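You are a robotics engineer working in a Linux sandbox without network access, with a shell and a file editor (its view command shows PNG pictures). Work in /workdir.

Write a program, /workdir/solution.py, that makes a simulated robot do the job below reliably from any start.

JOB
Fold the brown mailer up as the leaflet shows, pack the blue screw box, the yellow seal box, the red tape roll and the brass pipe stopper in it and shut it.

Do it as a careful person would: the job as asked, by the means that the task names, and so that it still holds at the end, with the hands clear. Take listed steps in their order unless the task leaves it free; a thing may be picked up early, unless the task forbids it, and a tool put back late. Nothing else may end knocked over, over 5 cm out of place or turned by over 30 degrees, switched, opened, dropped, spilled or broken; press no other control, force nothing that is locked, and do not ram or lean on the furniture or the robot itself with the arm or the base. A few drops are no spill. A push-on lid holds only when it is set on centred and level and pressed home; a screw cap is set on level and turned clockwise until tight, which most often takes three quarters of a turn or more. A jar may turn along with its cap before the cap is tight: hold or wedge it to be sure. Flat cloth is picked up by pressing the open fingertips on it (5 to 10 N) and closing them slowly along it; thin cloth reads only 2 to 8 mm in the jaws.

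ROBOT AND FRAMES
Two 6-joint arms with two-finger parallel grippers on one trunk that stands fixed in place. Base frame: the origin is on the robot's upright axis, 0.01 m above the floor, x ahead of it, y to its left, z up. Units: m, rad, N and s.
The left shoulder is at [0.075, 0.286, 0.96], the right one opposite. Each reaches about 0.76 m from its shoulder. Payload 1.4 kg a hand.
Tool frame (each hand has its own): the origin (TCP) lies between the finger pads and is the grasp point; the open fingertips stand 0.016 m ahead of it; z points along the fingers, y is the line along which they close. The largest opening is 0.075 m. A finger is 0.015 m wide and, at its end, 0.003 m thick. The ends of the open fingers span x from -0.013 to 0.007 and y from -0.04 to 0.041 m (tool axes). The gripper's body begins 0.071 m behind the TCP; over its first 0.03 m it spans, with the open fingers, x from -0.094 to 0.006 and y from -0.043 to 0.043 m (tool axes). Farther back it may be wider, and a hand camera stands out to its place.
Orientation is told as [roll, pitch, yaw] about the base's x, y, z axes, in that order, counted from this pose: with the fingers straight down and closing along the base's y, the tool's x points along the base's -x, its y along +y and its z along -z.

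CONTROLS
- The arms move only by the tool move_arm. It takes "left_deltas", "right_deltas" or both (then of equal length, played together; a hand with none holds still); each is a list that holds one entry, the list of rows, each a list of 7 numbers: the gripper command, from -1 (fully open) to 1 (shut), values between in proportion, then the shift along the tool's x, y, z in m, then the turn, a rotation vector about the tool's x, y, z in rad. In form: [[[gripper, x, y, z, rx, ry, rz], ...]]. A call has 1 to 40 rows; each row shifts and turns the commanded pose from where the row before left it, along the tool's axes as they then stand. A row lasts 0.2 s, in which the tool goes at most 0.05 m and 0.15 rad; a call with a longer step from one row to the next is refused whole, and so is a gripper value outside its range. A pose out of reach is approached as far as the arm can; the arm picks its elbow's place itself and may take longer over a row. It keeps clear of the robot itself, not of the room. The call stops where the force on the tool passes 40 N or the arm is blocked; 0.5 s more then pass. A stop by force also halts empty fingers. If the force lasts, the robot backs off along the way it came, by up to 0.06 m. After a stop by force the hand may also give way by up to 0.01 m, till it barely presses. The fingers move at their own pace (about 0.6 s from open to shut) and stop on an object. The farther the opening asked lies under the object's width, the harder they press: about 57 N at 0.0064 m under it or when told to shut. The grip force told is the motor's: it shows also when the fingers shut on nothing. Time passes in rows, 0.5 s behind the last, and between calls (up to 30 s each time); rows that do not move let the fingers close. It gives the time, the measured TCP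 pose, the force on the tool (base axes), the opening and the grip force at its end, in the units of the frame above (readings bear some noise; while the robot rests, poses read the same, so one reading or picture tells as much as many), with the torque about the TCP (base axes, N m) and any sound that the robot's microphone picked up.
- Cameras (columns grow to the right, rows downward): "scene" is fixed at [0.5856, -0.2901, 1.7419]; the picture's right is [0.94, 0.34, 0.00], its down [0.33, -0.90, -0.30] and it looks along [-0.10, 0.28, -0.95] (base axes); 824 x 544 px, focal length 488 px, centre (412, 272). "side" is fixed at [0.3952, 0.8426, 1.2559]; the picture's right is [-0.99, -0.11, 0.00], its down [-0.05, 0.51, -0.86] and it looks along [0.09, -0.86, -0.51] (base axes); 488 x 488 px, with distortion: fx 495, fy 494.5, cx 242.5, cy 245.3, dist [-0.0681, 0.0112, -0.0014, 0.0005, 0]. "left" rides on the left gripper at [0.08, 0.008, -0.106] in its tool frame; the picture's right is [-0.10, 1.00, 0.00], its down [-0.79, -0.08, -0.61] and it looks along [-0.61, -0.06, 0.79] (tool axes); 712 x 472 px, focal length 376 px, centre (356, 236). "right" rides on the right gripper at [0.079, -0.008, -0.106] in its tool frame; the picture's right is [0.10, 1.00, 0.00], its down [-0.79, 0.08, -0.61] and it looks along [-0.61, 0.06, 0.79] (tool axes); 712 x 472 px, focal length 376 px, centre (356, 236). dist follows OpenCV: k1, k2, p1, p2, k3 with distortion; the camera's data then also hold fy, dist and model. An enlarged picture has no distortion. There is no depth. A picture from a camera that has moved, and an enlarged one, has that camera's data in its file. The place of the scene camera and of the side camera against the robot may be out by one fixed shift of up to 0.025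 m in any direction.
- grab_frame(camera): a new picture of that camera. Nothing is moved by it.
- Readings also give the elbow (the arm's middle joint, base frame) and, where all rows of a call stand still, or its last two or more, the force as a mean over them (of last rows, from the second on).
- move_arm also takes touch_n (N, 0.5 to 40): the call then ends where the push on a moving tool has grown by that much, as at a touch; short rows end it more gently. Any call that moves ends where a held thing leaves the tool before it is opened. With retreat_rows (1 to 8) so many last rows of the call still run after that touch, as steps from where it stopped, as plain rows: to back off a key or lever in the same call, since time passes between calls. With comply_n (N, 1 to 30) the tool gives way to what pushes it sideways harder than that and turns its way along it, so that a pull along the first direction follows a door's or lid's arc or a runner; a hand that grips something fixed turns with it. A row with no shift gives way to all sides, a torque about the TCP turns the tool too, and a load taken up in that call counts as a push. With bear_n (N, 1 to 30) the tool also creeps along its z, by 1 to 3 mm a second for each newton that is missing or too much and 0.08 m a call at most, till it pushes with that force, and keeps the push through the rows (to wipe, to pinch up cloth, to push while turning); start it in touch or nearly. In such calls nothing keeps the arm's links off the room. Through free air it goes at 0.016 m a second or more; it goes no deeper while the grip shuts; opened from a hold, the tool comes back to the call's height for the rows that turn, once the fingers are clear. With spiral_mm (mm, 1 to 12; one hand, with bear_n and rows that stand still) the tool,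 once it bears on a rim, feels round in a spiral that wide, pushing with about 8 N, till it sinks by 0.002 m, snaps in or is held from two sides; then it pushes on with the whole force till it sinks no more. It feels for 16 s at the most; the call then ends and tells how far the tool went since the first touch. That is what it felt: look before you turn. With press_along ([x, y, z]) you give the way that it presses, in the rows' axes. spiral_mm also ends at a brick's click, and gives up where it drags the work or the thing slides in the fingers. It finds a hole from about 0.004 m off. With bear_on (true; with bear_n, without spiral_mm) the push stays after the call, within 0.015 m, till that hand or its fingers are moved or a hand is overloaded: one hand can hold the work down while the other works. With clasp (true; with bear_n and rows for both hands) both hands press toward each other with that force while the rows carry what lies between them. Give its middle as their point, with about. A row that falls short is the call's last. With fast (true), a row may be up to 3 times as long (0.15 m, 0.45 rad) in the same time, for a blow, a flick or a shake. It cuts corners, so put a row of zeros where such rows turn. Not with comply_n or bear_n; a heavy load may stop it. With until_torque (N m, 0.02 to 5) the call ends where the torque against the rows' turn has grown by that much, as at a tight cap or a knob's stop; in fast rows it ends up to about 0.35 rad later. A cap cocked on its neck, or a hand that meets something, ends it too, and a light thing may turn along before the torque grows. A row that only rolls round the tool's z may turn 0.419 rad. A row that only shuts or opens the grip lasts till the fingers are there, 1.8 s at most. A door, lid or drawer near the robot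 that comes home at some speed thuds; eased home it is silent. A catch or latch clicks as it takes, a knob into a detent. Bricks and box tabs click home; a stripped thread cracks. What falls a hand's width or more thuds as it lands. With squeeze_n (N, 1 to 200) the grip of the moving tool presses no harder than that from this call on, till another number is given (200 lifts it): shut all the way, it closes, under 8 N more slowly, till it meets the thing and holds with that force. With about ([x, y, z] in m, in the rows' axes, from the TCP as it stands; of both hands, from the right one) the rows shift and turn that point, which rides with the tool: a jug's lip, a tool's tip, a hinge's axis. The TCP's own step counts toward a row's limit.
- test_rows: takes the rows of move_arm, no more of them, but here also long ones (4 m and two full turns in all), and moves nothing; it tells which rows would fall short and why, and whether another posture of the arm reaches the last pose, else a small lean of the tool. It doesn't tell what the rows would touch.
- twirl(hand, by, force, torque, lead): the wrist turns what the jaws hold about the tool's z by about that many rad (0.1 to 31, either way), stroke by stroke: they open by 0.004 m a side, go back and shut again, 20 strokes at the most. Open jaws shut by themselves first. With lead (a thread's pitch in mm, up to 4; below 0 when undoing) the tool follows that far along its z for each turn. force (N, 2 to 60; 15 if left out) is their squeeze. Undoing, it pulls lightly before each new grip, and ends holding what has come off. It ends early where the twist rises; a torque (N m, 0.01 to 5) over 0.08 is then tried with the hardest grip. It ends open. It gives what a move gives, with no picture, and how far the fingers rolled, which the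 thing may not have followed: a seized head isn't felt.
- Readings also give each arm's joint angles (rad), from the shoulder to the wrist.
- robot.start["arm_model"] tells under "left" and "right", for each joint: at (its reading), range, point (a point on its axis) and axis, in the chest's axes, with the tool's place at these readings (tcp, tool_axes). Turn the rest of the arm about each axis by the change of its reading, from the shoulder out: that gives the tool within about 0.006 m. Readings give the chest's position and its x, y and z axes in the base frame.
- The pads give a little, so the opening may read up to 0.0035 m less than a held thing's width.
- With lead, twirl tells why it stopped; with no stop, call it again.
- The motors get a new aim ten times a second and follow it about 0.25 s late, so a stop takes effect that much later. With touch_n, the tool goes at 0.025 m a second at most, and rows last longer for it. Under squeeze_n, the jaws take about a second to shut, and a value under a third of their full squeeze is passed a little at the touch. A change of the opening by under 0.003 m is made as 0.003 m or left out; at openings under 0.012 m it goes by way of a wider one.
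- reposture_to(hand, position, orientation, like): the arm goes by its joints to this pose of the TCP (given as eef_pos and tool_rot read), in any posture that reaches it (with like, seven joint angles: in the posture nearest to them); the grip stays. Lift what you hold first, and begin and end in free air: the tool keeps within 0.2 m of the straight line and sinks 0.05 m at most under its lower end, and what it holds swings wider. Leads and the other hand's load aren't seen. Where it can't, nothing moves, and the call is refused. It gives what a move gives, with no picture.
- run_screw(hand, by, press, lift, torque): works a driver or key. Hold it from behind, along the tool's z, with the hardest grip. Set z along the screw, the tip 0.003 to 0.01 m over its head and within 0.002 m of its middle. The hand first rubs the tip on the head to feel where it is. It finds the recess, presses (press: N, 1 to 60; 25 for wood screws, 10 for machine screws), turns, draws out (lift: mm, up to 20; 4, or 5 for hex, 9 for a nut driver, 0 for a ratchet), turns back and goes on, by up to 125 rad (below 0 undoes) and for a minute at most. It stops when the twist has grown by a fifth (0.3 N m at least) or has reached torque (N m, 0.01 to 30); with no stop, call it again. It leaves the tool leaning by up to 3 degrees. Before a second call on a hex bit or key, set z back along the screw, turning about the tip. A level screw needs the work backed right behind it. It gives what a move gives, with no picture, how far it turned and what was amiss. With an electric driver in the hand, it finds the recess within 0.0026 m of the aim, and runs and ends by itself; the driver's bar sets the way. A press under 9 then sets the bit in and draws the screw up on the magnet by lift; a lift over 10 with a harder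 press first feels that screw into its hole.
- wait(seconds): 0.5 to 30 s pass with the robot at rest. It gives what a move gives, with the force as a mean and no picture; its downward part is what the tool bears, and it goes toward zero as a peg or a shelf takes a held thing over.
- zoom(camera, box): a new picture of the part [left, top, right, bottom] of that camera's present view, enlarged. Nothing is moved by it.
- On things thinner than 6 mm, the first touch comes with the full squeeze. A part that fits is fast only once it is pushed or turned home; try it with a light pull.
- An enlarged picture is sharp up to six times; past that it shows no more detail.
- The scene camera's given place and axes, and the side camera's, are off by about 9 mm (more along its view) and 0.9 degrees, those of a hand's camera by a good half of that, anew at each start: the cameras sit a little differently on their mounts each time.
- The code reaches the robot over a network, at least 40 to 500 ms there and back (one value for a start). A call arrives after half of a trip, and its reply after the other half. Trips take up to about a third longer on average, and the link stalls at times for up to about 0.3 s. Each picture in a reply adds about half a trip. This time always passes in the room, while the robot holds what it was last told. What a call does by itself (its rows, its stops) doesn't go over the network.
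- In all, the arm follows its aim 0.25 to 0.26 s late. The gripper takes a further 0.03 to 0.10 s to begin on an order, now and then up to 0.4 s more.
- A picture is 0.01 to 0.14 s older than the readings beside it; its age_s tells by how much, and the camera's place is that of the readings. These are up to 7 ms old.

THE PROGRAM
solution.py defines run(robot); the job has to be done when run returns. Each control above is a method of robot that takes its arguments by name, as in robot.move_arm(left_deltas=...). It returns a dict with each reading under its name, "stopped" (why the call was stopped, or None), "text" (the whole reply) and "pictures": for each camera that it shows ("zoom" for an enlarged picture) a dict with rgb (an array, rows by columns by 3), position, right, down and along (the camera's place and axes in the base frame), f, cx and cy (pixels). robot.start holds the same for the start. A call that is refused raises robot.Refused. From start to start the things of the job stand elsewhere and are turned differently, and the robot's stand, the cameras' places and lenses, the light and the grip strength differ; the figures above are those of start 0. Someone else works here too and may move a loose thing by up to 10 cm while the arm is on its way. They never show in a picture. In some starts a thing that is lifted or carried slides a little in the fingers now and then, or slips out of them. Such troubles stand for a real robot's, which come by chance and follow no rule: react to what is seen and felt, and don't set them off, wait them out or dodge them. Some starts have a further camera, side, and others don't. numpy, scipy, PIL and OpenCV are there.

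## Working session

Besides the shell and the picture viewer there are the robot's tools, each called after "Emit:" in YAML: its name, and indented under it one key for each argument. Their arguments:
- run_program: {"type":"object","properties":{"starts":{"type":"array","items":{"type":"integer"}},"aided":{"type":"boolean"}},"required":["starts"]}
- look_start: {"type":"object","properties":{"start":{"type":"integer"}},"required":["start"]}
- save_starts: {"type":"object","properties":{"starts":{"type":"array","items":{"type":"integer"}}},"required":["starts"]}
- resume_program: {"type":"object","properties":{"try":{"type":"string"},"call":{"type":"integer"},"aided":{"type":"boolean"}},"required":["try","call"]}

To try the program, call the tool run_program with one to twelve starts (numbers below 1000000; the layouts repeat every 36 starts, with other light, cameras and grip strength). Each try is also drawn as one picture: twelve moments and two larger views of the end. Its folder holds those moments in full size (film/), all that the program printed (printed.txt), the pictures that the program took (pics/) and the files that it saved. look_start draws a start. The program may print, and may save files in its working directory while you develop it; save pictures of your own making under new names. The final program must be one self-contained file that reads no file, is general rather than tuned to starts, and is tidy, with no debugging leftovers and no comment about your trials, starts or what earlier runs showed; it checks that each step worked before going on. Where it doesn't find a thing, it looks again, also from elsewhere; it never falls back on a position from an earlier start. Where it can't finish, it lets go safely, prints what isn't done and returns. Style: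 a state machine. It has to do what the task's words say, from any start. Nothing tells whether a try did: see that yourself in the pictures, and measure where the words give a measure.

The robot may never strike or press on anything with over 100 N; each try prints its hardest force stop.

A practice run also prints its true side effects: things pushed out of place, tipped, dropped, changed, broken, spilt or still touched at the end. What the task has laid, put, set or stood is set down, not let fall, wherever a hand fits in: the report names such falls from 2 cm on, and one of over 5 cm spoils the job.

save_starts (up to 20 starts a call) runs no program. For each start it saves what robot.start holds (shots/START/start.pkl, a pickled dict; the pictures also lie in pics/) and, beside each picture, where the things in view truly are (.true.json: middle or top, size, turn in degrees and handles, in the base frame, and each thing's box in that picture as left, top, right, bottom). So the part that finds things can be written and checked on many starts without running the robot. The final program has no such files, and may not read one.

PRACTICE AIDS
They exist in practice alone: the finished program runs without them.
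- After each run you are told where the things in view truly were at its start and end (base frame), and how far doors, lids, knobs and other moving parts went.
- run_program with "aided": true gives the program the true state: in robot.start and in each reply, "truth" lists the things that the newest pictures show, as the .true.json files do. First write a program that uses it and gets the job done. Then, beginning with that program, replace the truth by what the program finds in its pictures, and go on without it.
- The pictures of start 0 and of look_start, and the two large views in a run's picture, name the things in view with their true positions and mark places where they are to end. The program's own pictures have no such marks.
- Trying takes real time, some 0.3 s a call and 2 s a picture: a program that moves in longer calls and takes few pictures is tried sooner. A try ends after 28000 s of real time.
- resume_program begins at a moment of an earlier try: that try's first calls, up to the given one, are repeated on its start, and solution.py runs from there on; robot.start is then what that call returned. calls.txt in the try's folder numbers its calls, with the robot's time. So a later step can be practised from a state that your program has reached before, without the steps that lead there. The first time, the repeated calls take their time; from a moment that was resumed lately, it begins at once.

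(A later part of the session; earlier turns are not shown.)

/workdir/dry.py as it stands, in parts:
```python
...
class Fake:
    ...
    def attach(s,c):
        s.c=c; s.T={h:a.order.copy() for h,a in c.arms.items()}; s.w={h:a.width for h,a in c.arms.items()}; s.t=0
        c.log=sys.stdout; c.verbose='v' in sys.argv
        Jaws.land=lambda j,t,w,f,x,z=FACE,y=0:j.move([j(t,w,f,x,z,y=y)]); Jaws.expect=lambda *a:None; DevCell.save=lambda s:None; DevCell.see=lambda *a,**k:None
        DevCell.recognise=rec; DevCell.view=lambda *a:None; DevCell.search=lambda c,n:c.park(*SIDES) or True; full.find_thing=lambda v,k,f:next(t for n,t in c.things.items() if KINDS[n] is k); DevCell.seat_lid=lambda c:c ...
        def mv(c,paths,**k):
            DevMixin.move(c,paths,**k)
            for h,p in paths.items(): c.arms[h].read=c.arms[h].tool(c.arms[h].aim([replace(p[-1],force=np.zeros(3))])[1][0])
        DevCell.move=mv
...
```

```bash
cd /workdir && cat src/90_job.py src/80_packing.py
```

```text
# ---------------------------------------------------------------- the job

# x, y and heading of the mailer about which the arms reach each part of the work best
FLAT_WORK, WALL_WORK, WING_WORK, LID_WORK = (385, 110, -50), (425, 100, -84), (370, 50, -80), (360, 50, -98)
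RAISED = 16     # from this angle on a finger fits under a flap
AJAR = (30, 60), (50, 60), (70, 60), (80, 30), (55, 90)     # angles of lid and tuck on a box that is not shut
LEANING = {'back wall': range(0, 60, 2)}
TRIES = 5


def side_folds(side):
    return {f'{side} outer wall': range(0, 93, 3), f'{side} inner wall': range(0, 150, 5)}


class Job(Packer):
    """The states of the job: each one does what is still missing of its part and gives the next state."""

    home = None     # where the tray stood
    tries = 0       # of the present state that have failed

    def review(self, folds):
        """Finds the mailer, and after a setback these folds too."""
        if self.tries and 'back wall' in folds:
            self.right_blank()
        self.locate(folds if self.tries else None)

    def find_blank(self):
        self.survey(3)
        self.map_table()
        return self.centre_blank

    def centre_blank(self):
        self.station = FLAT_WORK
        self.locate()
        self.bring()
        return self.calibrate_arms

    def calibrate_arms(self):
        self.survey(len(GAUGING))
        for side in SIDES:
            self.feel_tips(side)
        if self.search(TRAY):
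            self.home = self.things[TRAY].frame
        return self.lift_edges

    def stand(self, name, least, *bent_to):
        """Raises a flap of the flat blank until it stays at the least angle or more."""
        for _ in range(5):
            if self.angles.get(name, 0) >= least:
                return
            self.locate({name: range(0, 112, 4)} if self.tries or self.angles.get(name, 0) > 60 else None)
            if self.angles.get(name, 0) < RAISED:
                self.lift(name)
            elif self.angles[name] < least:
                self.bend(name, *bent_to)
        raise Setback(f'the {name} does not stay up')

    def lift_edges(self):
        for name in ('left inner wall', 'right inner wall', 'left back ear', 'right back ear', 'front wall'):
            self.stand(name, RAISED)
        return self.stand_flaps

    def stand_flaps(self):
        """Close to the trunk, a standing right ear is in the way of the hand that bends the front wall."""
        self.stand('left back ear', 85, 128, 158)
        if self.place[0, 3] > 355:
            self.stand('right back ear', 85, 128, 158)
        self.stand('front wall', 83, 149, 149)
        self.angles.update({f'{side} front ear': -14 for side in SIDES})      # the table has bent them back
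        self.stand('right back ear', 85, 128, 158)
        return self.crease_back_wall

    def crease_back_wall(self):
        self.review(LEANING)
        self.crease_back()
        self.locate(LEANING)
        if self.angles['back wall'] < 30:
            raise Setback('the back wall does not stay up')
        return self.turn_front_ears

    def turn_front_ears(self):
        self.station = WALL_WORK
        self.review({**LEANING, **{f'{side} front ear': range(-20, 104, 4) for side in SIDES}})
        self.bring()
        for side in SIDES:
            name = f'{side} front ear'
            if self.angles[name] < 85 or self.angles['front wall'] < 82:
                self.locate()
                self.swing_ear(side)
            if self.angles[name] < 85:
                raise Setback(f'the {name} does not stay in')
        self.locate({'front wall': range(68, 93, 4), 'back wall': range(24, 60, 2)})
        if self.angles['front wall'] < 82:
            raise Setback('the front wall leans out')
        return self.lock_right_wall

    def lock_wall(self, rolling, *raising):
        for jaws in raising:
            self.raise_side(jaws)
        self.roll(rolling)
        self.release(other(rolling.side), 40)
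        self.release(rolling.side, 30)

    def lock_right_wall(self):
        self.review({'back wall': range(0, 93, 2), **side_folds('right')})
        self.lock_wall(*self.hold_back())
        return self.lock_left_wall

    def lock_left_wall(self):
        self.review(side_folds('left'))
        self.lock_wall(*self.hold_wall())
        return self.bring_tray

    def tray_offset(self):
        return norm((self.things[TRAY].frame - self.home)[:2, 3])

    def bring_tray(self):
        self.locate()
        for name in (TRAY, *GOODS):
            self.search(name)
        if TRAY in self.things:
            if self.home is None or not self.tries and self.tray_offset() > 40:     # someone has moved it
                self.home = self.things[TRAY].frame
            self.fetch_tray()
        return self.pack_goods

    def pack_goods(self):
        for name in GOODS:
            if name not in self.packed:
                self.locate()
                self.settle(name)
        return self.return_tray

    def return_tray(self):
        if self.home is not None and self.search(TRAY) and self.tray_offset() > 15:
            frame = self.things[TRAY].frame
            self.draw_tray(level(*self.home[:3, 3], heading(frame) + (heading(self.home) - heading(frame) + 90) % 180 - 90))
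        return self.fold_right_wing

    def fold_right_wing(self):
        self.station = WING_WORK
        self.review({'right wing': range(0, 112, 4)})
        self.free_wing(self.fold_wing('right', False))
        self.release('left', 40)
        return self.fold_tuck

    def fold_tuck(self):
        self.locate()
        self.crease_tuck()
        return self.shut_box

    def shut_box(self):
        self.station = LID_WORK
        self.review({'lid': range(0, 60, 4), 'left wing': range(0, 112, 4)})
        clamp = self.fold_wing('left', True)
        self.release('right', 40)
        self.shut_lid(clamp)
        return self.seat_lid

    def seat_lid(self):
        self.locate()
        home = self.press_lid()
        self.park(*SIDES)
        view, shares = self.overhead(apply(self.place, (0, 0, 60)), 200), []
        for self.angles['lid'], self.angles['tuck'] in (*AJAR, (90, 90)):
            shares.append(self.match(view).share)
        if not home or shares[-1] < max(shares) - .05:
            raise Setback('the lid does not stay shut')

    def let_go(self):
        """Frees both hands and parks them, as far as that goes."""
        for side, arm in self.arms.items():
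            arm.load = 0
            if abs(arm.joints(arm.read) - PARKED).max() > .15:
                with suppress(Setback, self.robot.Refused):
                    self.release(side, min(OPEN, max(40, arm.width + 10)))
        for side in SIDES * 2:
            with suppress(Setback, self.robot.Refused):
                self.park(side)

    def work(self, state):
        """Runs the states; one that meets with a setback is begun again."""
        while state:
            try:
                self.p('==', self.n, state.__name__)
                state, self.tries = state(), 0
            except (Setback, self.robot.Refused) as setback:
                print(f'Setback in {state.__name__}: {setback}')
                self.p('!!', self.n, setback); self.failed()
                self.let_go()
                self.tries += 1
                if self.tries == TRIES:
                    print('Not done:', state.__name__.replace('_', ' '), 'and all that follows it.')
                    return
        print('The mailer is folded, packed and shut.')


def run(robot):
    job = Job(robot)
    job.work(job.find_blank)
# ---------------------------------------------------------------- packing

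STOWAGE = np.array([(-59, -42), (58, 50)])      # the part of the base that the wings and the tuck leave free
FAR = 565       # up to here from its shoulder, a hand takes a thing however it is turned
AHEAD = 3       # of a thing's middle stand the tips of the leaning fingers
ASKEW = 28      # a thing that is let go at less than this angle settles on its foot
# x, y and heading of the box about which each hand reaches into it best
PACKING = {'right': (375, 90, -96), 'left': (375, 220, -45)}


@dataclass
class Errand:
    """How a thing gets into the box: the jaws that take it, where it will lie, and the steps that set it there."""
    ease: float
    askew: float = 0
    jaws: Jaws = None
    packed: Lying = None
    steps: list = ()


class Packer(Folder):
    """Takes the goods from the tray into the box."""

    def extent(self, jaws, thing):
        """The size of a thing between these jaws, across them and upward."""
        return thing.size if thing.rounding else abs((inv(jaws.frame) @ thing.frame)[:3, :3]) @ thing.size

    def taking(self, jaws, thing):
        """The steps that come down over a thing and straddle it."""
        width = min(OPEN, self.extent(jaws, thing)[0] + 17)
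        steps = [jaws(0, width, 0, 0, up, y=AHEAD) for up in (45, 0)]
        return [steps[0].back(50, width), *steps]

    def stowed(self, size, rounding):
        """Where a thing lies as far in a back corner of the box as it and the fingers beside it have room."""
        thing = Lying(shift(z=FACE), size, rounding)
        fingers = list(product((-size[0] / 2 - 6, size[0] / 2 + 6), (-10, 0, 10), [0]))
        points = np.r_[thing.outline()[::3], thing.outline()[::9] / 2, fingers]
        spots = np.array(list(product(*np.linspace(STOWAGE[0] + size[:2] / 2, STOWAGE[1] - size[:2] / 2, 21).T, [0])))
        gaps = np.min([packed.beside(spots[:, None] + points).min(1) for packed in self.packed.values()], 0, initial=8)
        return thing.moved(shift(*spots[np.argmax(100 * gaps + abs(spots[:, 0]) + 1.1 * spots[:, 1])]))

    def setting(self, side, packed, lean):
        """The steps that set a thing down which was taken at this lean, and how far it is then from level."""
        x, y, _ = packed.frame[:3, 3]
        jaws, size = Jaws(self, side, packed.frame, -1, np.interp(y, (-24, 33), (18, 45))), packed.size     # under the lid
        tilt = np.sign(x) * np.interp(abs(x) + size[0] / 2, (48, 66), (0, 11))      # away from the side wall
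        low = dot(size[:2], abs(sin(np.array([tilt, jaws.pitch - lean])))) / 2 - 1
        return ([jaws(tilt, size[0] + 10, 0, 0, z, y=AHEAD - back)
                 for z, back in ((105, 23), (80, 3), (low + 12, 0), (low, 0))], abs(jaws.pitch - lean))

    def errand(self, name, sides=SIDES):
        """The most comfortable way to take a thing and to set it into the box, and of those the most nearly level one."""
        thing, self.handled, errands = self.things[name], name, [Errand(-1)]
        stowed = cache(lambda *size: self.stowed(np.array(size), thing.rounding))
        frames = [inv(self.place) @ thing.frame @ turn(2, yaw * DEG)
                  for yaw in (KINDS[name] if thing.rounding else Kind).grips]
        for side in sides:
            for jaws in self.options(frames, lambda jaws: self.taking(jaws, thing), [side], (14, 22, 30, 38), [-1],
                                     first=ENDS)[:6]:
                if jaws.ease >= 0:
                    packed = stowed(*self.extent(jaws, thing).round())
                    steps, askew = self.setting(side, packed, jaws.pitch)
                    errands.append(Errand(min(jaws.ease, self.ease(side, steps), (ASKEW - askew) / 50),
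                                          askew, jaws, packed, steps))
        self.handled = None
        return max(errands, key=lambda errand: min(errand.ease, 2 * EASY) - errand.askew / 1000)

    def with_tray_at(self, place):
        """The loose things as they lie once the tray has been drawn to this place."""
        tray = self.things[TRAY]
        return {name: thing.moved(place @ inv(tray.frame)) if tray.beside(thing.frame[:3, 3]) < 0 else thing
                for name, thing in self.things.items()}

    def tray_hand(self, goal):
        """The best hand, and its steps, to draw the tray to the goal by its rim."""
        tray, things = self.things[TRAY], self.things
        frames = [tray.frame @ turn(2, k * np.pi / 2) @ shift(tray.size[k % 2] / 2 - 1.5, part * tray.size[1 - k % 2])
                  for k, part in product(range(4), (-.35, 0, .35))]
        frames = [inv(self.place) @ frame for frame in frames
                  if all(thing.beside(frame[:3, 3]) > 20 for thing in things.values() if thing is not tray)]
        self.things = {}
        jaws, path = self.towing(frames, tray.frame, goal, (90, 8, 24), False)
        self.things = things
        return jaws, path

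    def last_look(self, side, name, height, over):
        """A thing as the hand that is to take it sees it from this height, or else from its step over the thing."""
        before = self.things[name]
        self.park(other(side))
        if not self.hover(side, before.frame[:3, 3], height):
            self.travel(side, replace(over, width=OPEN))
        thing = find_thing(self.view(side), KINDS[name], self.floor(name)) or self.search(name) and self.things[name]
        if not thing or norm(thing.frame[:3, 3] - before.frame[:3, 3]) > 25:
            raise Setback(f'the {name} is not where it was')
        return thing

    def draw_tray(self, goal):
        jaws, path = self.tray_hand(goal)
        self.p('tray', fm(self.things[TRAY].frame[:2,3],0), '->', fm(goal[:2,3],0), jaws.side, jaws.pitch, fm(jaws.ease,2))
        if jaws.ease < 0:
            raise Setback('no hand can draw the tray')
        before = self.things[TRAY].frame
        off = (self.last_look(jaws.side, TRAY, 200, path[0]).frame - before)[:2, 3]
        self.p(' off', off)
        self.draw(jaws, [step.moved(shift(*off)) for step in path], 25)
        self.things = self.with_tray_at(goal)
        if not self.search(TRAY) or norm(self.things[TRAY].frame[:2, 3] - goal[:2, 3]) > 20:
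            raise Setback('the tray did not come along')

    def fetch_tray(self):
        """Draws the tray near enough for a hand to take the goods on it, and moves the box out of the way of that."""
        def gap(place):
            points = apply(place @ inv(tray.frame), tray.outline())
            return min(OVERHANG - 5 - outside(self.table, points).max(),
                       np.inf if self.leaflet is None else outside(self.leaflet, points).min() - 40)

        def near(place):
            return all(norm((self.with_tray_at(place)[name].frame[:3, 3] - self.arms[side].shoulder)[:2]) < FAR
                       for name in goods)

        def rate():
            low = apply(self.place, self.rims()[self.rims()[:, 2] < 50])
            ease = min(tray.moved(between(tray.frame, goal, part) @ inv(tray.frame)).beside(low).min()
                       for part in np.linspace(0, 1, 5)) / 100 - .1
            self.things, self.packed = self.with_tray_at(goal), dict(packed)
            for name in goods:
                if ease >= 0:
                    errand = self.errand(name, [side])
                    ease, self.packed[name] = min(ease, errand.ease), errand.packed
                    del self.things[name]
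            self.things, self.packed = things, packed
            return ease if ease < 0 or near(tray.frame) else min(ease, self.tray_hand(goal)[0].ease)
        things, packed, tray = self.things, self.packed, self.things[TRAY]
        goods = [name for name in GOODS if name in things and tray.beside(things[name].frame[:3, 3]) < 0]
        for side, self.station in PACKING.items():
            for goal in free_places(tray.frame, tray.frame, gap, 3, fits=near):
                if rate() > TIGHT or self.bring(rate, TIGHT / 2, False):
                    if not near(tray.frame):
                        self.draw_tray(goal)
                    return
        raise Setback('there is no place for the tray within reach')

    def lay(self, jaws, path, squeeze):
        """Carries what the hand holds down these steps, lets go of it and comes back."""
        held = jaws.arm.width
        self.travel(jaws.side, replace(path[0], width=0), squeeze)
        jaws.expect(held, 6)
        jaws.move([replace(step, width=0) for step in path[1:]], pace=10, squeeze=squeeze)
        jaws.expect(held, 6)
        jaws.arm.load = 0
        jaws.move(path[-1:] * 3 + path[::-1])

    def pack(self, name):
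        """Takes a thing and sets it down in the box."""
        errand = self.within_reach(lambda: self.errand(name))
        jaws, side, arm = errand.jaws, errand.jaws.side, errand.jaws.arm
        thing = self.last_look(side, name, 100, self.taking(jaws, self.things[name])[0])
        turned = 0 if thing.rounding else (heading(thing.frame) - heading(jaws.frame) + 45) % 90 - 45
        jaws.local = inv(self.place) @ level(*thing.frame[:3, 3], heading(jaws.frame) + turned)
        size, squeeze, over = self.extent(jaws, thing), KINDS[name].squeeze, self.taking(jaws, thing)[1]
        self.travel(side, over)
        jaws.land(0, over.width, 0, 0, 0, AHEAD)
        path = self.taking(jaws, thing)
        jaws.move([path[2], replace(path[2], width=0)], squeeze=squeeze)
        self.p('grip', name, side, jaws.pitch, fm(size[:2],0), fm(arm.width), fm(jaws.tip()), fm(jaws.force()[2],0), 'd', fm(thing.frame[:3, 3] - self.things[name].frame[:3, 3],0))
        jaws.expect(size[0], 9)
        arm.load = norm(size[:2]) / 2
        try:
            jaws.move([replace(step, width=0) for step in path[::-1]], squeeze=squeeze)
            self.lay(jaws, errand.steps, squeeze)
        except Setback:
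            if arm.load and arm.width > 10:
                self.lay(jaws, path, squeeze)
            else:
                self.things[name] = thing.moved(shift(*(arm.pose() - thing.frame)[:2, 3]))
            raise
        self.see(f'set {to_vector(errand.packed.frame)[[0,1,5]]} {errand.askew:.0f}', cam=side)
        self.packed[name] = errand.packed
        del self.things[name]

    def settle(self, name):
        """Packs a thing, unless it has slipped into the box and lies well there, or out of sight or reach."""
        seen, thing = self.search(name), self.things.get(name)
        if thing and self.inside(thing.frame[:3, 3]):
            packed = thing.moved(inv(self.place))
            if not seen or box_distance(packed.outline()[:, :2], *STOWAGE).max() < 5 or self.errand(name).ease < TIGHT:
                self.packed[name] = packed
                del self.things[name]
                return
        if not seen:
            raise Setback(f'the {name} is not to be seen')
        self.pack(name)
```

```bash
sleep 420; cat /tmp/p36.txt | cut -c1-220
```

```text
multiprocessing.pool.RemoteTraceback: 
"""
Traceback (most recent call last):
  File "/workdir/plan36.py", line 22, in one
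    c.p('==',state.__name__); state=state()
                                    ~~~~~^^
  File "/workdir/full.py", line 2179, in stand_flaps
    self.stand('left back ear', 85, 128, 158)
    ~~~~~~~~~~^^^^^^^^^^^^^^^^^^^^^^^^^^^^^^^
  File "/workdir/full.py", line 2169, in stand
    self.bend(name, *bent_to)
    ~~~~~~~~~^^^^^^^^^^^^^^^^
  File "/workdir/full.py", line 1610, in bend
    radius = self.pinch(jaws, name, tilt)
  File "/workdir/full.py", line 1584, in pinch
    jaws.expect(slack=9)
    ~~~~~~~~~~~^^^^^^^^^
TypeError: Fake.attach.<locals>.<lambda>() got an unexpected keyword argument 'slack'
"""

The above exception was the direct cause of the following exception:

Traceback (most recent call last):
  File "/workdir/plan36.py", line 35, in <module>
    for r in p.imap(one,eval(sys.argv[1])): print(r,flush=True)
             ~~~~~~^^^^^^^^^^^^^^^^^^^^^^^
TypeError: Fake.attach.<locals>.<lambda>() got an unexpected keyword argument 'slack'
```

```bash
cd /workdir && sed -i 's/Jaws.expect=lambda \*a:None/Jaws.expect=lambda *a,**k:None/' dry.py && (SEED=5 OMP_NUM_THREADS=1 nice python3 plan36.py "range(36)" > /tmp/p36.txt 2>&1 &) ; sleep 150; cut -c1-220 /tmp/p36.txt; cat solution.py
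```

```text
0: ok 93s cb:375,94,-50 tfe:425,100,-84 bt:375,90,-96 T537,-149,ri T637,-181,ri frw:370,50,-80 sb:360,50,-98
1: ok 91s cb:295,78,-44 le:315,46,-62 le:305,126,-26 sf:265,126,-62 sf:325,78,-26 sf:305,62,-56 cbw:315,46,-44 tfe:425,100,-84 bt:375,90,-96 T537,-170,ri T577,-154,ri frw:370,50,-80 sb:360,50,-98
2: ok 39s cb:385,110,-50 tfe:425,100,-84 bt:375,106,-96 T546,-103,ri T696,-199,ri frw:370,50,-80 sb:360,50,-98
import sys; sys.path.insert(0,'/workdir')
from devx import *
def run(robot):
    c=make(robot); pass
    go(c,'find_blank',4)
```

Emit:
run_program:
  starts: [35,109,112,113,115,119,124,136,131,132]
  aided: true

```text
start 35: the program ran to its end; ended at 1727 s after 561 calls; force stops 0; side effects: none; picture: runs/115_start35/film.png
truly, at the start (base frame, m): brown mailer middle [0.268, 0.253, 0.748], turned -62.0 degrees; blue screw box middle [0.664, 0.053, 0.758], turned 69.0 degrees; brown mailer inside top [0.271, 0.255, 0.749], turned -62.0 degrees; yellow seal box middle [0.586, 0.021, 0.758], turned 69.0 degrees; red tape roll middle [0.696, -0.033, 0.758], turned 65.0 degrees; brass pipe stopper middle [0.734, 0.031, 0.76], turned 65.0 degrees; brown mailer right outer wall middle [0.327, 0.142, 0.748], turned to -0.0 degrees (shut 90.0, open 0.0); brown mailer right front ear middle [0.245, 0.11, 0.748], turned to -0.0 degrees (shut 90.0, open 0.0); brown mailer right wall top middle [0.344, 0.11, 0.748], turned to 0.0 degrees (shut 90.0, open 0.0); brown mailer front wall middle [0.189, 0.211, 0.748], turned to 0.0 degrees (shut 90.0, open 0.0); brown mailer right back ear middle [0.399, 0.193, 0.748], turned to 0.0 degrees (shut 90.0, open 0.0); brown mailer right inner wall middle [0.361, 0.079, 0.748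], turned to 0.0 degrees (shut 90.0, open 0.0); brown mailer back wall middle [0.346, 0.295, 0.748], turned to -0.0 degrees (shut 90.0, open 0.0); brown mailer right lid wing middle [0.473, 0.243, 0.748], turned to 0.0 degrees (shut 90.0, open 0.0); brown mailer left outer wall middle [0.208, 0.364, 0.748], turned to -0.0 degrees (shut 90.0, open 0.0); brown mailer left front ear middle [0.136, 0.313, 0.748], turned to -0.0 degrees (shut 90.0, open 0.0)
truly, at the end (base frame, m): brown mailer middle [0.358, 0.076, 0.748], turned -97.0 degrees; blue screw box middle [0.387, 0.114, 0.757], turned -5.0 degrees; yellow seal box middle [0.378, 0.033, 0.757], turned 174.0 degrees; red tape roll middle [0.344, 0.08, 0.757], turned 120.0 degrees; brass pipe stopper middle [0.33, 0.032, 0.759], turned 54.0 degrees; brown mailer left front ear middle [0.337, 0.17, 0.779], turned to 89.5 degrees (shut 90.0, open 0.0); brown mailer left wall top middle [0.369, 0.166, 0.813], turned to 90.4 degrees (shut 90.0, open 0.0); brown mailer left outer wall middle [0.369, 0.169, 0.781], turned to 89.6 degrees (shut 90.0, open 0.0); brown mailer left inner wall middle [0.368, 0.162, 0.781], turned to 89.0 degrees (shut 90.0, open 0.0); brown mailer left lid wing middle [0.368, 0.152, 0.787], turned to 103.2 degrees (shut 90.0, open 0.0); brown mailer left back ear middle [0.399, 0.162, 0.779], turned to 89.5 degrees (shut 90.0, open 0.0); brown mailer front wall middle [0.302, 0.083, 0.78], turned to 89.2 degrees (shut 90.0, open 0.0); brown mailer tuck flap middle [0.305, 0.083, 0.779], turned to 88.3 degrees (shut 90.0, open 0.0); brown mailer lid middle [0.359, 0.076, 0.811], turned to 91.3 degrees (shut 90.0, open 0.0); brown mailer back wall middle [0.414, 0.07, 0.781], turned to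 91.1 degrees (shut 90.0, open 0.0)
truly, parts that move: brown mailer right outer wall turns from 90 (shut) to 0 (open) degrees: -0 at the start, -0.1 to 90.4 on the way, 89.6 at the end; brown mailer right front ear turns from 90 (shut) to 0 (open) degrees: -0 at the start, -22.3 to 158.8 on the way, 89.5 at the end; brown mailer right wall top turns from 90 (shut) to 0 (open) degrees: 0 at the start, -2.9 to 92.2 on the way, 89.5 at the end; brown mailer front wall turns from 90 (shut) to 0 (open) degrees: 0 at the start, 0 to 146.1 on the way, 89.2 at the end; brown mailer right back ear turns from 90 (shut) to 0 (open) degrees: 0 at the start, 0 to 171.3 on the way, 89.5 at the end; brown mailer right inner wall turns from 90 (shut) to 0 (open) degrees: 0 at the start, 0 to 138.2 on the way, 89.8 at the end; brown mailer back wall turns from 90 (shut) to 0 (open) degrees: -0 at the start, -0.1 to 91.2 on the way, 91.1 at the end; brown mailer right lid wing turns from 90 (shut) to 0 (open) degrees: 0 at the start, 0 to 172 on the way, 102.2 at the end
The mailer is folded, packed and shut.

start 109: the program ran to its end; ended at 1941 s after 603 calls; force stops 0; side effects: none; picture: runs/115_start109/film.png
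truly, at the start (base frame, m): brown mailer middle [0.246, 0.128, 0.76], turned -75.0 degrees; blue screw box middle [0.552, -0.145, 0.771], turned 165.0 degrees; brown mailer inside top [0.249, 0.129, 0.762], turned -75.0 degrees; yellow seal box middle [0.592, -0.22, 0.771], turned 165.0 degrees; red tape roll middle [0.634, -0.105, 0.771], turned 161.0 degrees; brass pipe stopper middle [0.567, -0.073, 0.773], turned 161.0 degrees; brown mailer right outer wall middle [0.279, 0.007, 0.76], turned to -0.0 degrees (shut 90.0, open 0.0); brown mailer back wall middle [0.332, 0.152, 0.76], turned to -0.0 degrees (shut 90.0, open 0.0); brown mailer right back ear middle [0.361, 0.041, 0.76], turned to 0.0 degrees (shut 90.0, open 0.0); brown mailer front wall middle [0.16, 0.104, 0.76], turned to 0.0 degrees (shut 90.0, open 0.0); brown mailer right wall top middle [0.289, -0.028, 0.76], turned to 0.0 degrees (shut 90.0, open 0.0); brown mailer right front ear middle [0.192, -0.006, 0.76], turned to -0.0 degrees (shut 90.0, open 0.0); brown mailer right inner wall middle [0.298, -0.062, 0.76], turned to 0.0 degrees (shut 90.0, open 0.0); brown mailer left outer wall middle [0.212, 0.25, 0.76], turned to -0.0 degrees (shut 90.0, open 0.0); brown mailer lid middle [0.416, 0.175, 0.76], turned to -0.0 degrees (shut 90.0, open 0.0); brown mailer right lid wing middle [0.444, 0.073, 0.76], turned to 0.0 degrees (shut 90.0, open 0.0)
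truly, at the end (base frame, m): brown mailer middle [0.359, 0.052, 0.76], turned -96.0 degrees; blue screw box middle [0.387, 0.093, 0.77], turned 175.0 degrees; brown mailer inside top [0.363, 0.052, 0.762], turned -96.0 degrees; yellow seal box middle [0.38, 0.009, 0.77], turned 174.0 degrees; red tape roll middle [0.345, 0.058, 0.77], turned 137.0 degrees; brass pipe stopper middle [0.332, 0.011, 0.772], turned 114.0 degrees; brown mailer left front ear middle [0.337, 0.145, 0.792], turned to 89.5 degrees (shut 90.0, open 0.0); brown mailer left wall top middle [0.369, 0.142, 0.825], turned to 89.5 degrees (shut 90.0, open 0.0); brown mailer left outer wall middle [0.369, 0.145, 0.793], turned to 89.6 degrees (shut 90.0, open 0.0); brown mailer left inner wall middle [0.368, 0.138, 0.793], turned to 89.9 degrees (shut 90.0, open 0.0); brown mailer left lid wing middle [0.369, 0.128, 0.8], turned to 103.2 degrees (shut 90.0, open 0.0); brown mailer left back ear middle [0.399, 0.138, 0.791], turned to 89.5 degrees (shut 90.0, open 0.0); brown mailer front wall middle [0.303, 0.058, 0.793], turned to 89.3 degrees (shut 90.0, open 0.0); brown mailer tuck flap middle [0.306, 0.058, 0.792], turned to 88.3 degrees (shut 90.0, open 0.0); brown mailer lid middle [0.36, 0.052, 0.823], turned to 91.3 degrees (shut 90.0, open 0.0)
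truly, parts that move: brown mailer right outer wall turns from 90 (shut) to 0 (open) degrees: -0 at the start, -2.2 to 90.4 on the way, 89.6 at the end; brown mailer back wall turns from 90 (shut) to 0 (open) degrees: -0 at the start, -0.2 to 91.1 on the way, 91.1 at the end; brown mailer right back ear turns from 90 (shut) to 0 (open) degrees: 0 at the start, 0 to 169.4 on the way, 89.5 at the end; brown mailer front wall turns from 90 (shut) to 0 (open) degrees: 0 at the start, 0 to 146.6 on the way, 89.3 at the end; brown mailer right wall top turns from 90 (shut) to 0 (open) degrees: 0 at the start, -3 to 91.8 on the way, 89.5 at the end; brown mailer right front ear turns from 90 (shut) to 0 (open) degrees: -0 at the start, -23.7 to 159.6 on the way, 89.5 at the end; brown mailer right inner wall turns from 90 (shut) to 0 (open) degrees: 0 at the start, -0.1 to 139.5 on the way, 89.9 at the end; brown mailer left outer wall turns from 90 (shut) to 0 (open) degrees: -0 at the start, -0.3 to 90.4 on the way, 89.6 at the end
The mailer is folded, packed and shut.

start 112: the program ran to its end; ended at 18 s after 14 calls; force stops 0; side effects: none; picture: runs/115_start112/film.png
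truly, at the start (base frame, m): brown mailer middle [0.328, 0.239, 0.749], turned -35.0 degrees; blue screw box middle [0.665, 0.049, 0.759], turned -95.0 degrees; brown mailer inside top [0.33, 0.242, 0.75], turned -35.0 degrees; yellow seal box middle [0.731, 0.101, 0.759], turned -95.0 degrees; red tape roll middle [0.611, 0.122, 0.759], turned -99.0 degrees; brass pipe stopper middle [0.592, 0.05, 0.761], turned -99.0 degrees; brown mailer back wall middle [0.38, 0.311, 0.749], turned to -0.0 degrees (shut 90.0, open 0.0); brown mailer lid middle [0.43, 0.383, 0.749], turned to -0.0 degrees (shut 90.0, open 0.0); brown mailer left back ear middle [0.285, 0.377, 0.749], turned to 0.0 degrees (shut 90.0, open 0.0); brown mailer right back ear middle [0.473, 0.244, 0.749], turned to 0.0 degrees (shut 90.0, open 0.0); brown mailer left lid wing middle [0.344, 0.444, 0.749], turned to 0.0 degrees (shut 90.0, open 0.0); brown mailer left outer wall middle [0.225, 0.311, 0.749], turned to -0.0 degrees (shut 90.0, open 0.0); brown mailer right lid wing middle [0.517, 0.321, 0.749], turned to 0.0 degrees (shut 90.0, open 0.0); brown mailer right outer wall middle [0.431, 0.166, 0.749], turned to -0.0 degrees (shut 90.0, open 0.0); brown mailer front wall middle [0.277, 0.166, 0.749], turned to 0.0 degrees (shut 90.0, open 0.0); brown mailer left wall top middle [0.196, 0.332, 0.749], turned to 0.0 degrees (shut 90.0, open 0.0)
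truly, at the end (base frame, m): brown mailer middle [0.328, 0.239, 0.749], turned -35.0 degrees; blue screw box middle [0.665, 0.049, 0.759], turned -95.0 degrees; brown mailer inside top [0.33, 0.242, 0.75], turned -35.0 degrees; yellow seal box middle [0.731, 0.101, 0.759], turned -95.0 degrees; red tape roll middle [0.611, 0.122, 0.759], turned -99.0 degrees; brass pipe stopper middle [0.592, 0.05, 0.761], turned -99.0 degrees; brown mailer left inner wall middle [0.167, 0.353, 0.749], turned to 0.0 degrees (shut 90.0, open 0.0); brown mailer left wall top middle [0.196, 0.332, 0.749], turned to 0.0 degrees (shut 90.0, open 0.0); brown mailer left outer wall middle [0.225, 0.311, 0.749], turned to -0.0 degrees (shut 90.0, open 0.0); brown mailer left back ear middle [0.285, 0.377, 0.749], turned to 0.0 degrees (shut 90.0, open 0.0); brown mailer left front ear middle [0.184, 0.234, 0.749], turned to -0.0 degrees (shut 90.0, open 0.0); brown mailer left lid wing middle [0.344, 0.444, 0.749], turned to 0.0 degrees (shut 90.0, open 0.0); brown mailer back wall middle [0.38, 0.311, 0.749], turned to -0.0 degrees (shut 90.0, open 0.0); brown mailer front wall middle [0.277, 0.166, 0.749], turned to 0.0 degrees (shut 90.0, open 0.0); brown mailer lid middle [0.43, 0.383, 0.749], turned to -0.0 degrees (shut 90.0, open 0.0); brown mailer tuck flap middle [0.479, 0.451, 0.749], turned to -0.0 degrees (shut 90.0, open 0.0)
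truly, parts that move: brown mailer back wall turns from 90 (shut) to 0 (open) degrees: -0 at the start, -0 to -0 on the way, -0 at the end; brown mailer lid turns from 90 (shut) to 0 (open) degrees: -0 at the start, -0 to -0 on the way, -0 at the end; brown mailer left back ear turns from 90 (shut) to 0 (open) degrees: 0 at the start, 0 to 0 on the way, 0 at the end; brown mailer right back ear turns from 90 (shut) to 0 (open) degrees: 0 at the start, 0 to 0 on the way, 0 at the end; brown mailer left lid wing turns from 90 (shut) to 0 (open) degrees: 0 at the start, 0 to 0 on the way, 0 at the end; brown mailer left outer wall turns from 90 (shut) to 0 (open) degrees: -0 at the start, -0 to -0 on the way, -0 at the end; brown mailer right lid wing turns from 90 (shut) to 0 (open) degrees: 0 at the start, 0 to 0 on the way, 0 at the end; brown mailer right outer wall turns from 90 (shut) to 0 (open) degrees: -0 at the start, -0 to -0 on the way, -0 at the end
Setback in find_blank: the blank is not to be seen
Setback in find_blank: the blank is not to be seen
Setback in find_blank: the blank is not to be seen
Setback in find_blank: the blank is not to be seen

start 113: the program ran to its end; ended at 1715 s after 607 calls; force stops 0; side effects: none; picture: runs/115_start113/film.png
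truly, at the start (base frame, m): brown mailer middle [0.301, 0.061, 0.746], turned -64.0 degrees; blue screw box middle [0.519, -0.175, 0.756], turned 111.0 degrees; brown mailer inside top [0.304, 0.062, 0.747], turned -64.0 degrees; yellow seal box middle [0.482, -0.25, 0.756], turned 111.0 degrees; red tape roll middle [0.6, -0.217, 0.756], turned 107.0 degrees; brass pipe stopper middle [0.586, -0.144, 0.758], turned 107.0 degrees; brown mailer back wall middle [0.381, 0.1, 0.746], turned to -0.0 degrees (shut 90.0, open 0.0); brown mailer left outer wall middle [0.245, 0.173, 0.746], turned to -0.0 degrees (shut 90.0, open 0.0); brown mailer left back ear middle [0.328, 0.203, 0.746], turned to 0.0 degrees (shut 90.0, open 0.0); brown mailer front wall middle [0.222, 0.021, 0.746], turned to 0.0 degrees (shut 90.0, open 0.0); brown mailer right back ear middle [0.431, -0.003, 0.746], turned to 0.0 degrees (shut 90.0, open 0.0); brown mailer right outer wall middle [0.357, -0.052, 0.746], turned to -0.0 degrees (shut 90.0, open 0.0); brown mailer lid middle [0.459, 0.139, 0.746], turned to -0.0 degrees (shut 90.0, open 0.0); brown mailer left wall top middle [0.229, 0.205, 0.746], turned to 0.0 degrees (shut 90.0, open 0.0); brown mailer left front ear middle [0.171, 0.124, 0.746], turned to -0.0 degrees (shut 90.0, open 0.0); brown mailer right inner wall middle [0.389, -0.116, 0.746], turned to 0.0 degrees (shut 90.0, open 0.0)
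truly, at the end (base frame, m): brown mailer middle [0.354, 0.043, 0.746], turned -97.0 degrees; blue screw box middle [0.383, 0.085, 0.755], turned 170.0 degrees; brown mailer inside top [0.358, 0.043, 0.747], turned -97.0 degrees; red tape roll middle [0.336, 0.052, 0.755], turned 86.0 degrees; brass pipe stopper middle [0.324, 0.004, 0.757], turned 52.0 degrees; brown mailer left front ear middle [0.333, 0.136, 0.777], turned to 89.5 degrees (shut 90.0, open 0.0); brown mailer left wall top middle [0.365, 0.133, 0.811], turned to 91.1 degrees (shut 90.0, open 0.0); brown mailer left outer wall middle [0.365, 0.136, 0.778], turned to 89.6 degrees (shut 90.0, open 0.0); brown mailer left inner wall middle [0.364, 0.129, 0.779], turned to 88.3 degrees (shut 90.0, open 0.0); brown mailer left lid wing middle [0.364, 0.119, 0.785], turned to 103.2 degrees (shut 90.0, open 0.0); brown mailer left back ear middle [0.395, 0.129, 0.776], turned to 89.5 degrees (shut 90.0, open 0.0); brown mailer front wall middle [0.297, 0.05, 0.778], turned to 89.3 degrees (shut 90.0, open 0.0); brown mailer tuck flap middle [0.3, 0.05, 0.777], turned to 88.3 degrees (shut 90.0, open 0.0); brown mailer lid middle [0.354, 0.043, 0.808], turned to 91.3 degrees (shut 90.0, open 0.0)
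truly, parts that move: brown mailer back wall turns from 90 (shut) to 0 (open) degrees: -0 at the start, -0.1 to 91.1 on the way, 91.1 at the end; brown mailer left outer wall turns from 90 (shut) to 0 (open) degrees: -0 at the start, -0 to 90.5 on the way, 89.6 at the end; brown mailer left back ear turns from 90 (shut) to 0 (open) degrees: 0 at the start, 0 to 159.6 on the way, 89.5 at the end; brown mailer front wall turns from 90 (shut) to 0 (open) degrees: 0 at the start, 0 to 145.8 on the way, 89.3 at the end; brown mailer right back ear turns from 90 (shut) to 0 (open) degrees: 0 at the start, 0 to 170.2 on the way, 89.5 at the end; brown mailer right outer wall turns from 90 (shut) to 0 (open) degrees: -0 at the start, -0.1 to 90.5 on the way, 89.6 at the end; brown mailer lid turns from 90 (shut) to 0 (open) degrees: -0 at the start, -1.4 to 91.3 on the way, 91.3 at the end; brown mailer left wall top turns from 90 (shut) to 0 (open) degrees: 0 at the start, -3.7 to 92.5 on the way, 91.1 at the end
The mailer is folded, packed and shut.

start 115: the program ran to its end; ended at 1983 s after 616 calls; force stops 0; side effects: none; picture: runs/115_start115/film.png
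truly, at the start (base frame, m): brown mailer middle [0.343, 0.153, 0.755], turned -78.0 degrees; blue screw box middle [0.62, -0.083, 0.765], turned 118.0 degrees; brown mailer inside top [0.347, 0.153, 0.756], turned -78.0 degrees; yellow seal box middle [0.593, -0.163, 0.765], turned 118.0 degrees; red tape roll middle [0.706, -0.115, 0.765], turned 114.0 degrees; brass pipe stopper middle [0.682, -0.044, 0.767], turned 114.0 degrees; brown mailer right inner wall middle [0.383, -0.04, 0.755], turned to 0.0 degrees (shut 90.0, open 0.0); brown mailer right wall top middle [0.376, -0.006, 0.755], turned to 0.0 degrees (shut 90.0, open 0.0); brown mailer right front ear middle [0.281, 0.022, 0.755], turned to -0.0 degrees (shut 90.0, open 0.0); brown mailer front wall middle [0.256, 0.134, 0.755], turned to 0.0 degrees (shut 90.0, open 0.0); brown mailer right outer wall middle [0.369, 0.029, 0.755], turned to -0.0 degrees (shut 90.0, open 0.0); brown mailer left front ear middle [0.233, 0.247, 0.755], turned to -0.0 degrees (shut 90.0, open 0.0); brown mailer left outer wall middle [0.317, 0.276, 0.755], turned to -0.0 degrees (shut 90.0, open 0.0); brown mailer back wall middle [0.43, 0.171, 0.755], turned to -0.0 degrees (shut 90.0, open 0.0); brown mailer left wall top middle [0.309, 0.311, 0.755], turned to 0.0 degrees (shut 90.0, open 0.0); brown mailer left back ear middle [0.405, 0.283, 0.755], turned to 0.0 degrees (shut 90.0, open 0.0)
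truly, at the end (base frame, m): brown mailer middle [0.356, 0.045, 0.755], turned -98.0 degrees; blue screw box middle [0.38, 0.086, 0.764], turned -10.0 degrees; brown mailer inside top [0.36, 0.044, 0.756], turned -98.0 degrees; yellow seal box middle [0.373, 0.004, 0.764], turned -6.0 degrees; red tape roll middle [0.337, 0.053, 0.764], turned 118.0 degrees; brown mailer left front ear middle [0.337, 0.139, 0.786], turned to 89.5 degrees (shut 90.0, open 0.0); brown mailer left wall top middle [0.369, 0.134, 0.82], turned to 89.8 degrees (shut 90.0, open 0.0); brown mailer left outer wall middle [0.369, 0.138, 0.787], turned to 89.6 degrees (shut 90.0, open 0.0); brown mailer left lid wing middle [0.368, 0.121, 0.794], turned to 103.2 degrees (shut 90.0, open 0.0); brown mailer left back ear middle [0.399, 0.13, 0.785], turned to 89.5 degrees (shut 90.0, open 0.0); brown mailer front wall middle [0.3, 0.053, 0.787], turned to 89.4 degrees (shut 90.0, open 0.0); brown mailer tuck flap middle [0.303, 0.053, 0.786], turned to 88.1 degrees (shut 90.0, open 0.0); brown mailer lid middle [0.357, 0.045, 0.817], turned to 91.5 degrees (shut 90.0, open 0.0); brown mailer right wall top middle [0.343, -0.044, 0.82], turned to 89.7 degrees (shut 90.0, open 0.0)
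truly, parts that move: brown mailer right inner wall turns from 90 (shut) to 0 (open) degrees: 0 at the start, 0 to 138.9 on the way, 89.6 at the end; brown mailer right wall top turns from 90 (shut) to 0 (open) degrees: 0 at the start, -3.3 to 91.3 on the way, 89.7 at the end; brown mailer right front ear turns from 90 (shut) to 0 (open) degrees: -0 at the start, -23.4 to 160.4 on the way, 89.8 at the end; brown mailer front wall turns from 90 (shut) to 0 (open) degrees: 0 at the start, 0 to 146.5 on the way, 89.4 at the end; brown mailer right outer wall turns from 90 (shut) to 0 (open) degrees: -0 at the start, -0.1 to 90.4 on the way, 89.6 at the end; brown mailer left front ear turns from 90 (shut) to 0 (open) degrees: -0 at the start, -23.4 to 159.5 on the way, 89.5 at the end; brown mailer left outer wall turns from 90 (shut) to 0 (open) degrees: -0 at the start, -0.1 to 90.5 on the way, 89.6 at the end; brown mailer back wall turns from 90 (shut) to 0 (open) degrees: -0 at the start, -0.2 to 91.1 on the way, 90.9 at the end
The mailer is folded, packed and shut.

start 119: the program ran to its end; ended at 1594 s after 514 calls; force stops 0; side effects: none; picture: runs/115_start119/film.png
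truly, at the start (base frame, m): brown mailer middle [0.287, 0.149, 0.757], turned -4.0 degrees; blue screw box middle [0.621, -0.153, 0.767], turned -170.0 degrees; brown mailer inside top [0.287, 0.153, 0.758], turned -4.0 degrees; yellow seal box middle [0.689, -0.203, 0.767], turned -170.0 degrees; red tape roll middle [0.678, -0.082, 0.767], turned -174.0 degrees; brass pipe stopper middle [0.603, -0.082, 0.769], turned -174.0 degrees; brown mailer front wall middle [0.281, 0.061, 0.757], turned to 0.0 degrees (shut 90.0, open 0.0); brown mailer back wall middle [0.293, 0.238, 0.757], turned to -0.0 degrees (shut 90.0, open 0.0); brown mailer right outer wall middle [0.413, 0.141, 0.757], turned to -0.0 degrees (shut 90.0, open 0.0); brown mailer right front ear middle [0.396, 0.054, 0.757], turned to -0.0 degrees (shut 90.0, open 0.0); brown mailer left outer wall middle [0.161, 0.157, 0.757], turned to -0.0 degrees (shut 90.0, open 0.0); brown mailer right back ear middle [0.408, 0.229, 0.757], turned to 0.0 degrees (shut 90.0, open 0.0); brown mailer right wall top middle [0.449, 0.139, 0.757], turned to 0.0 degrees (shut 90.0, open 0.0); brown mailer left front ear middle [0.167, 0.069, 0.757], turned to -0.0 degrees (shut 90.0, open 0.0); brown mailer left back ear middle [0.178, 0.244, 0.757], turned to 0.0 degrees (shut 90.0, open 0.0); brown mailer right inner wall middle [0.484, 0.136, 0.757], turned to 0.0 degrees (shut 90.0, open 0.0)
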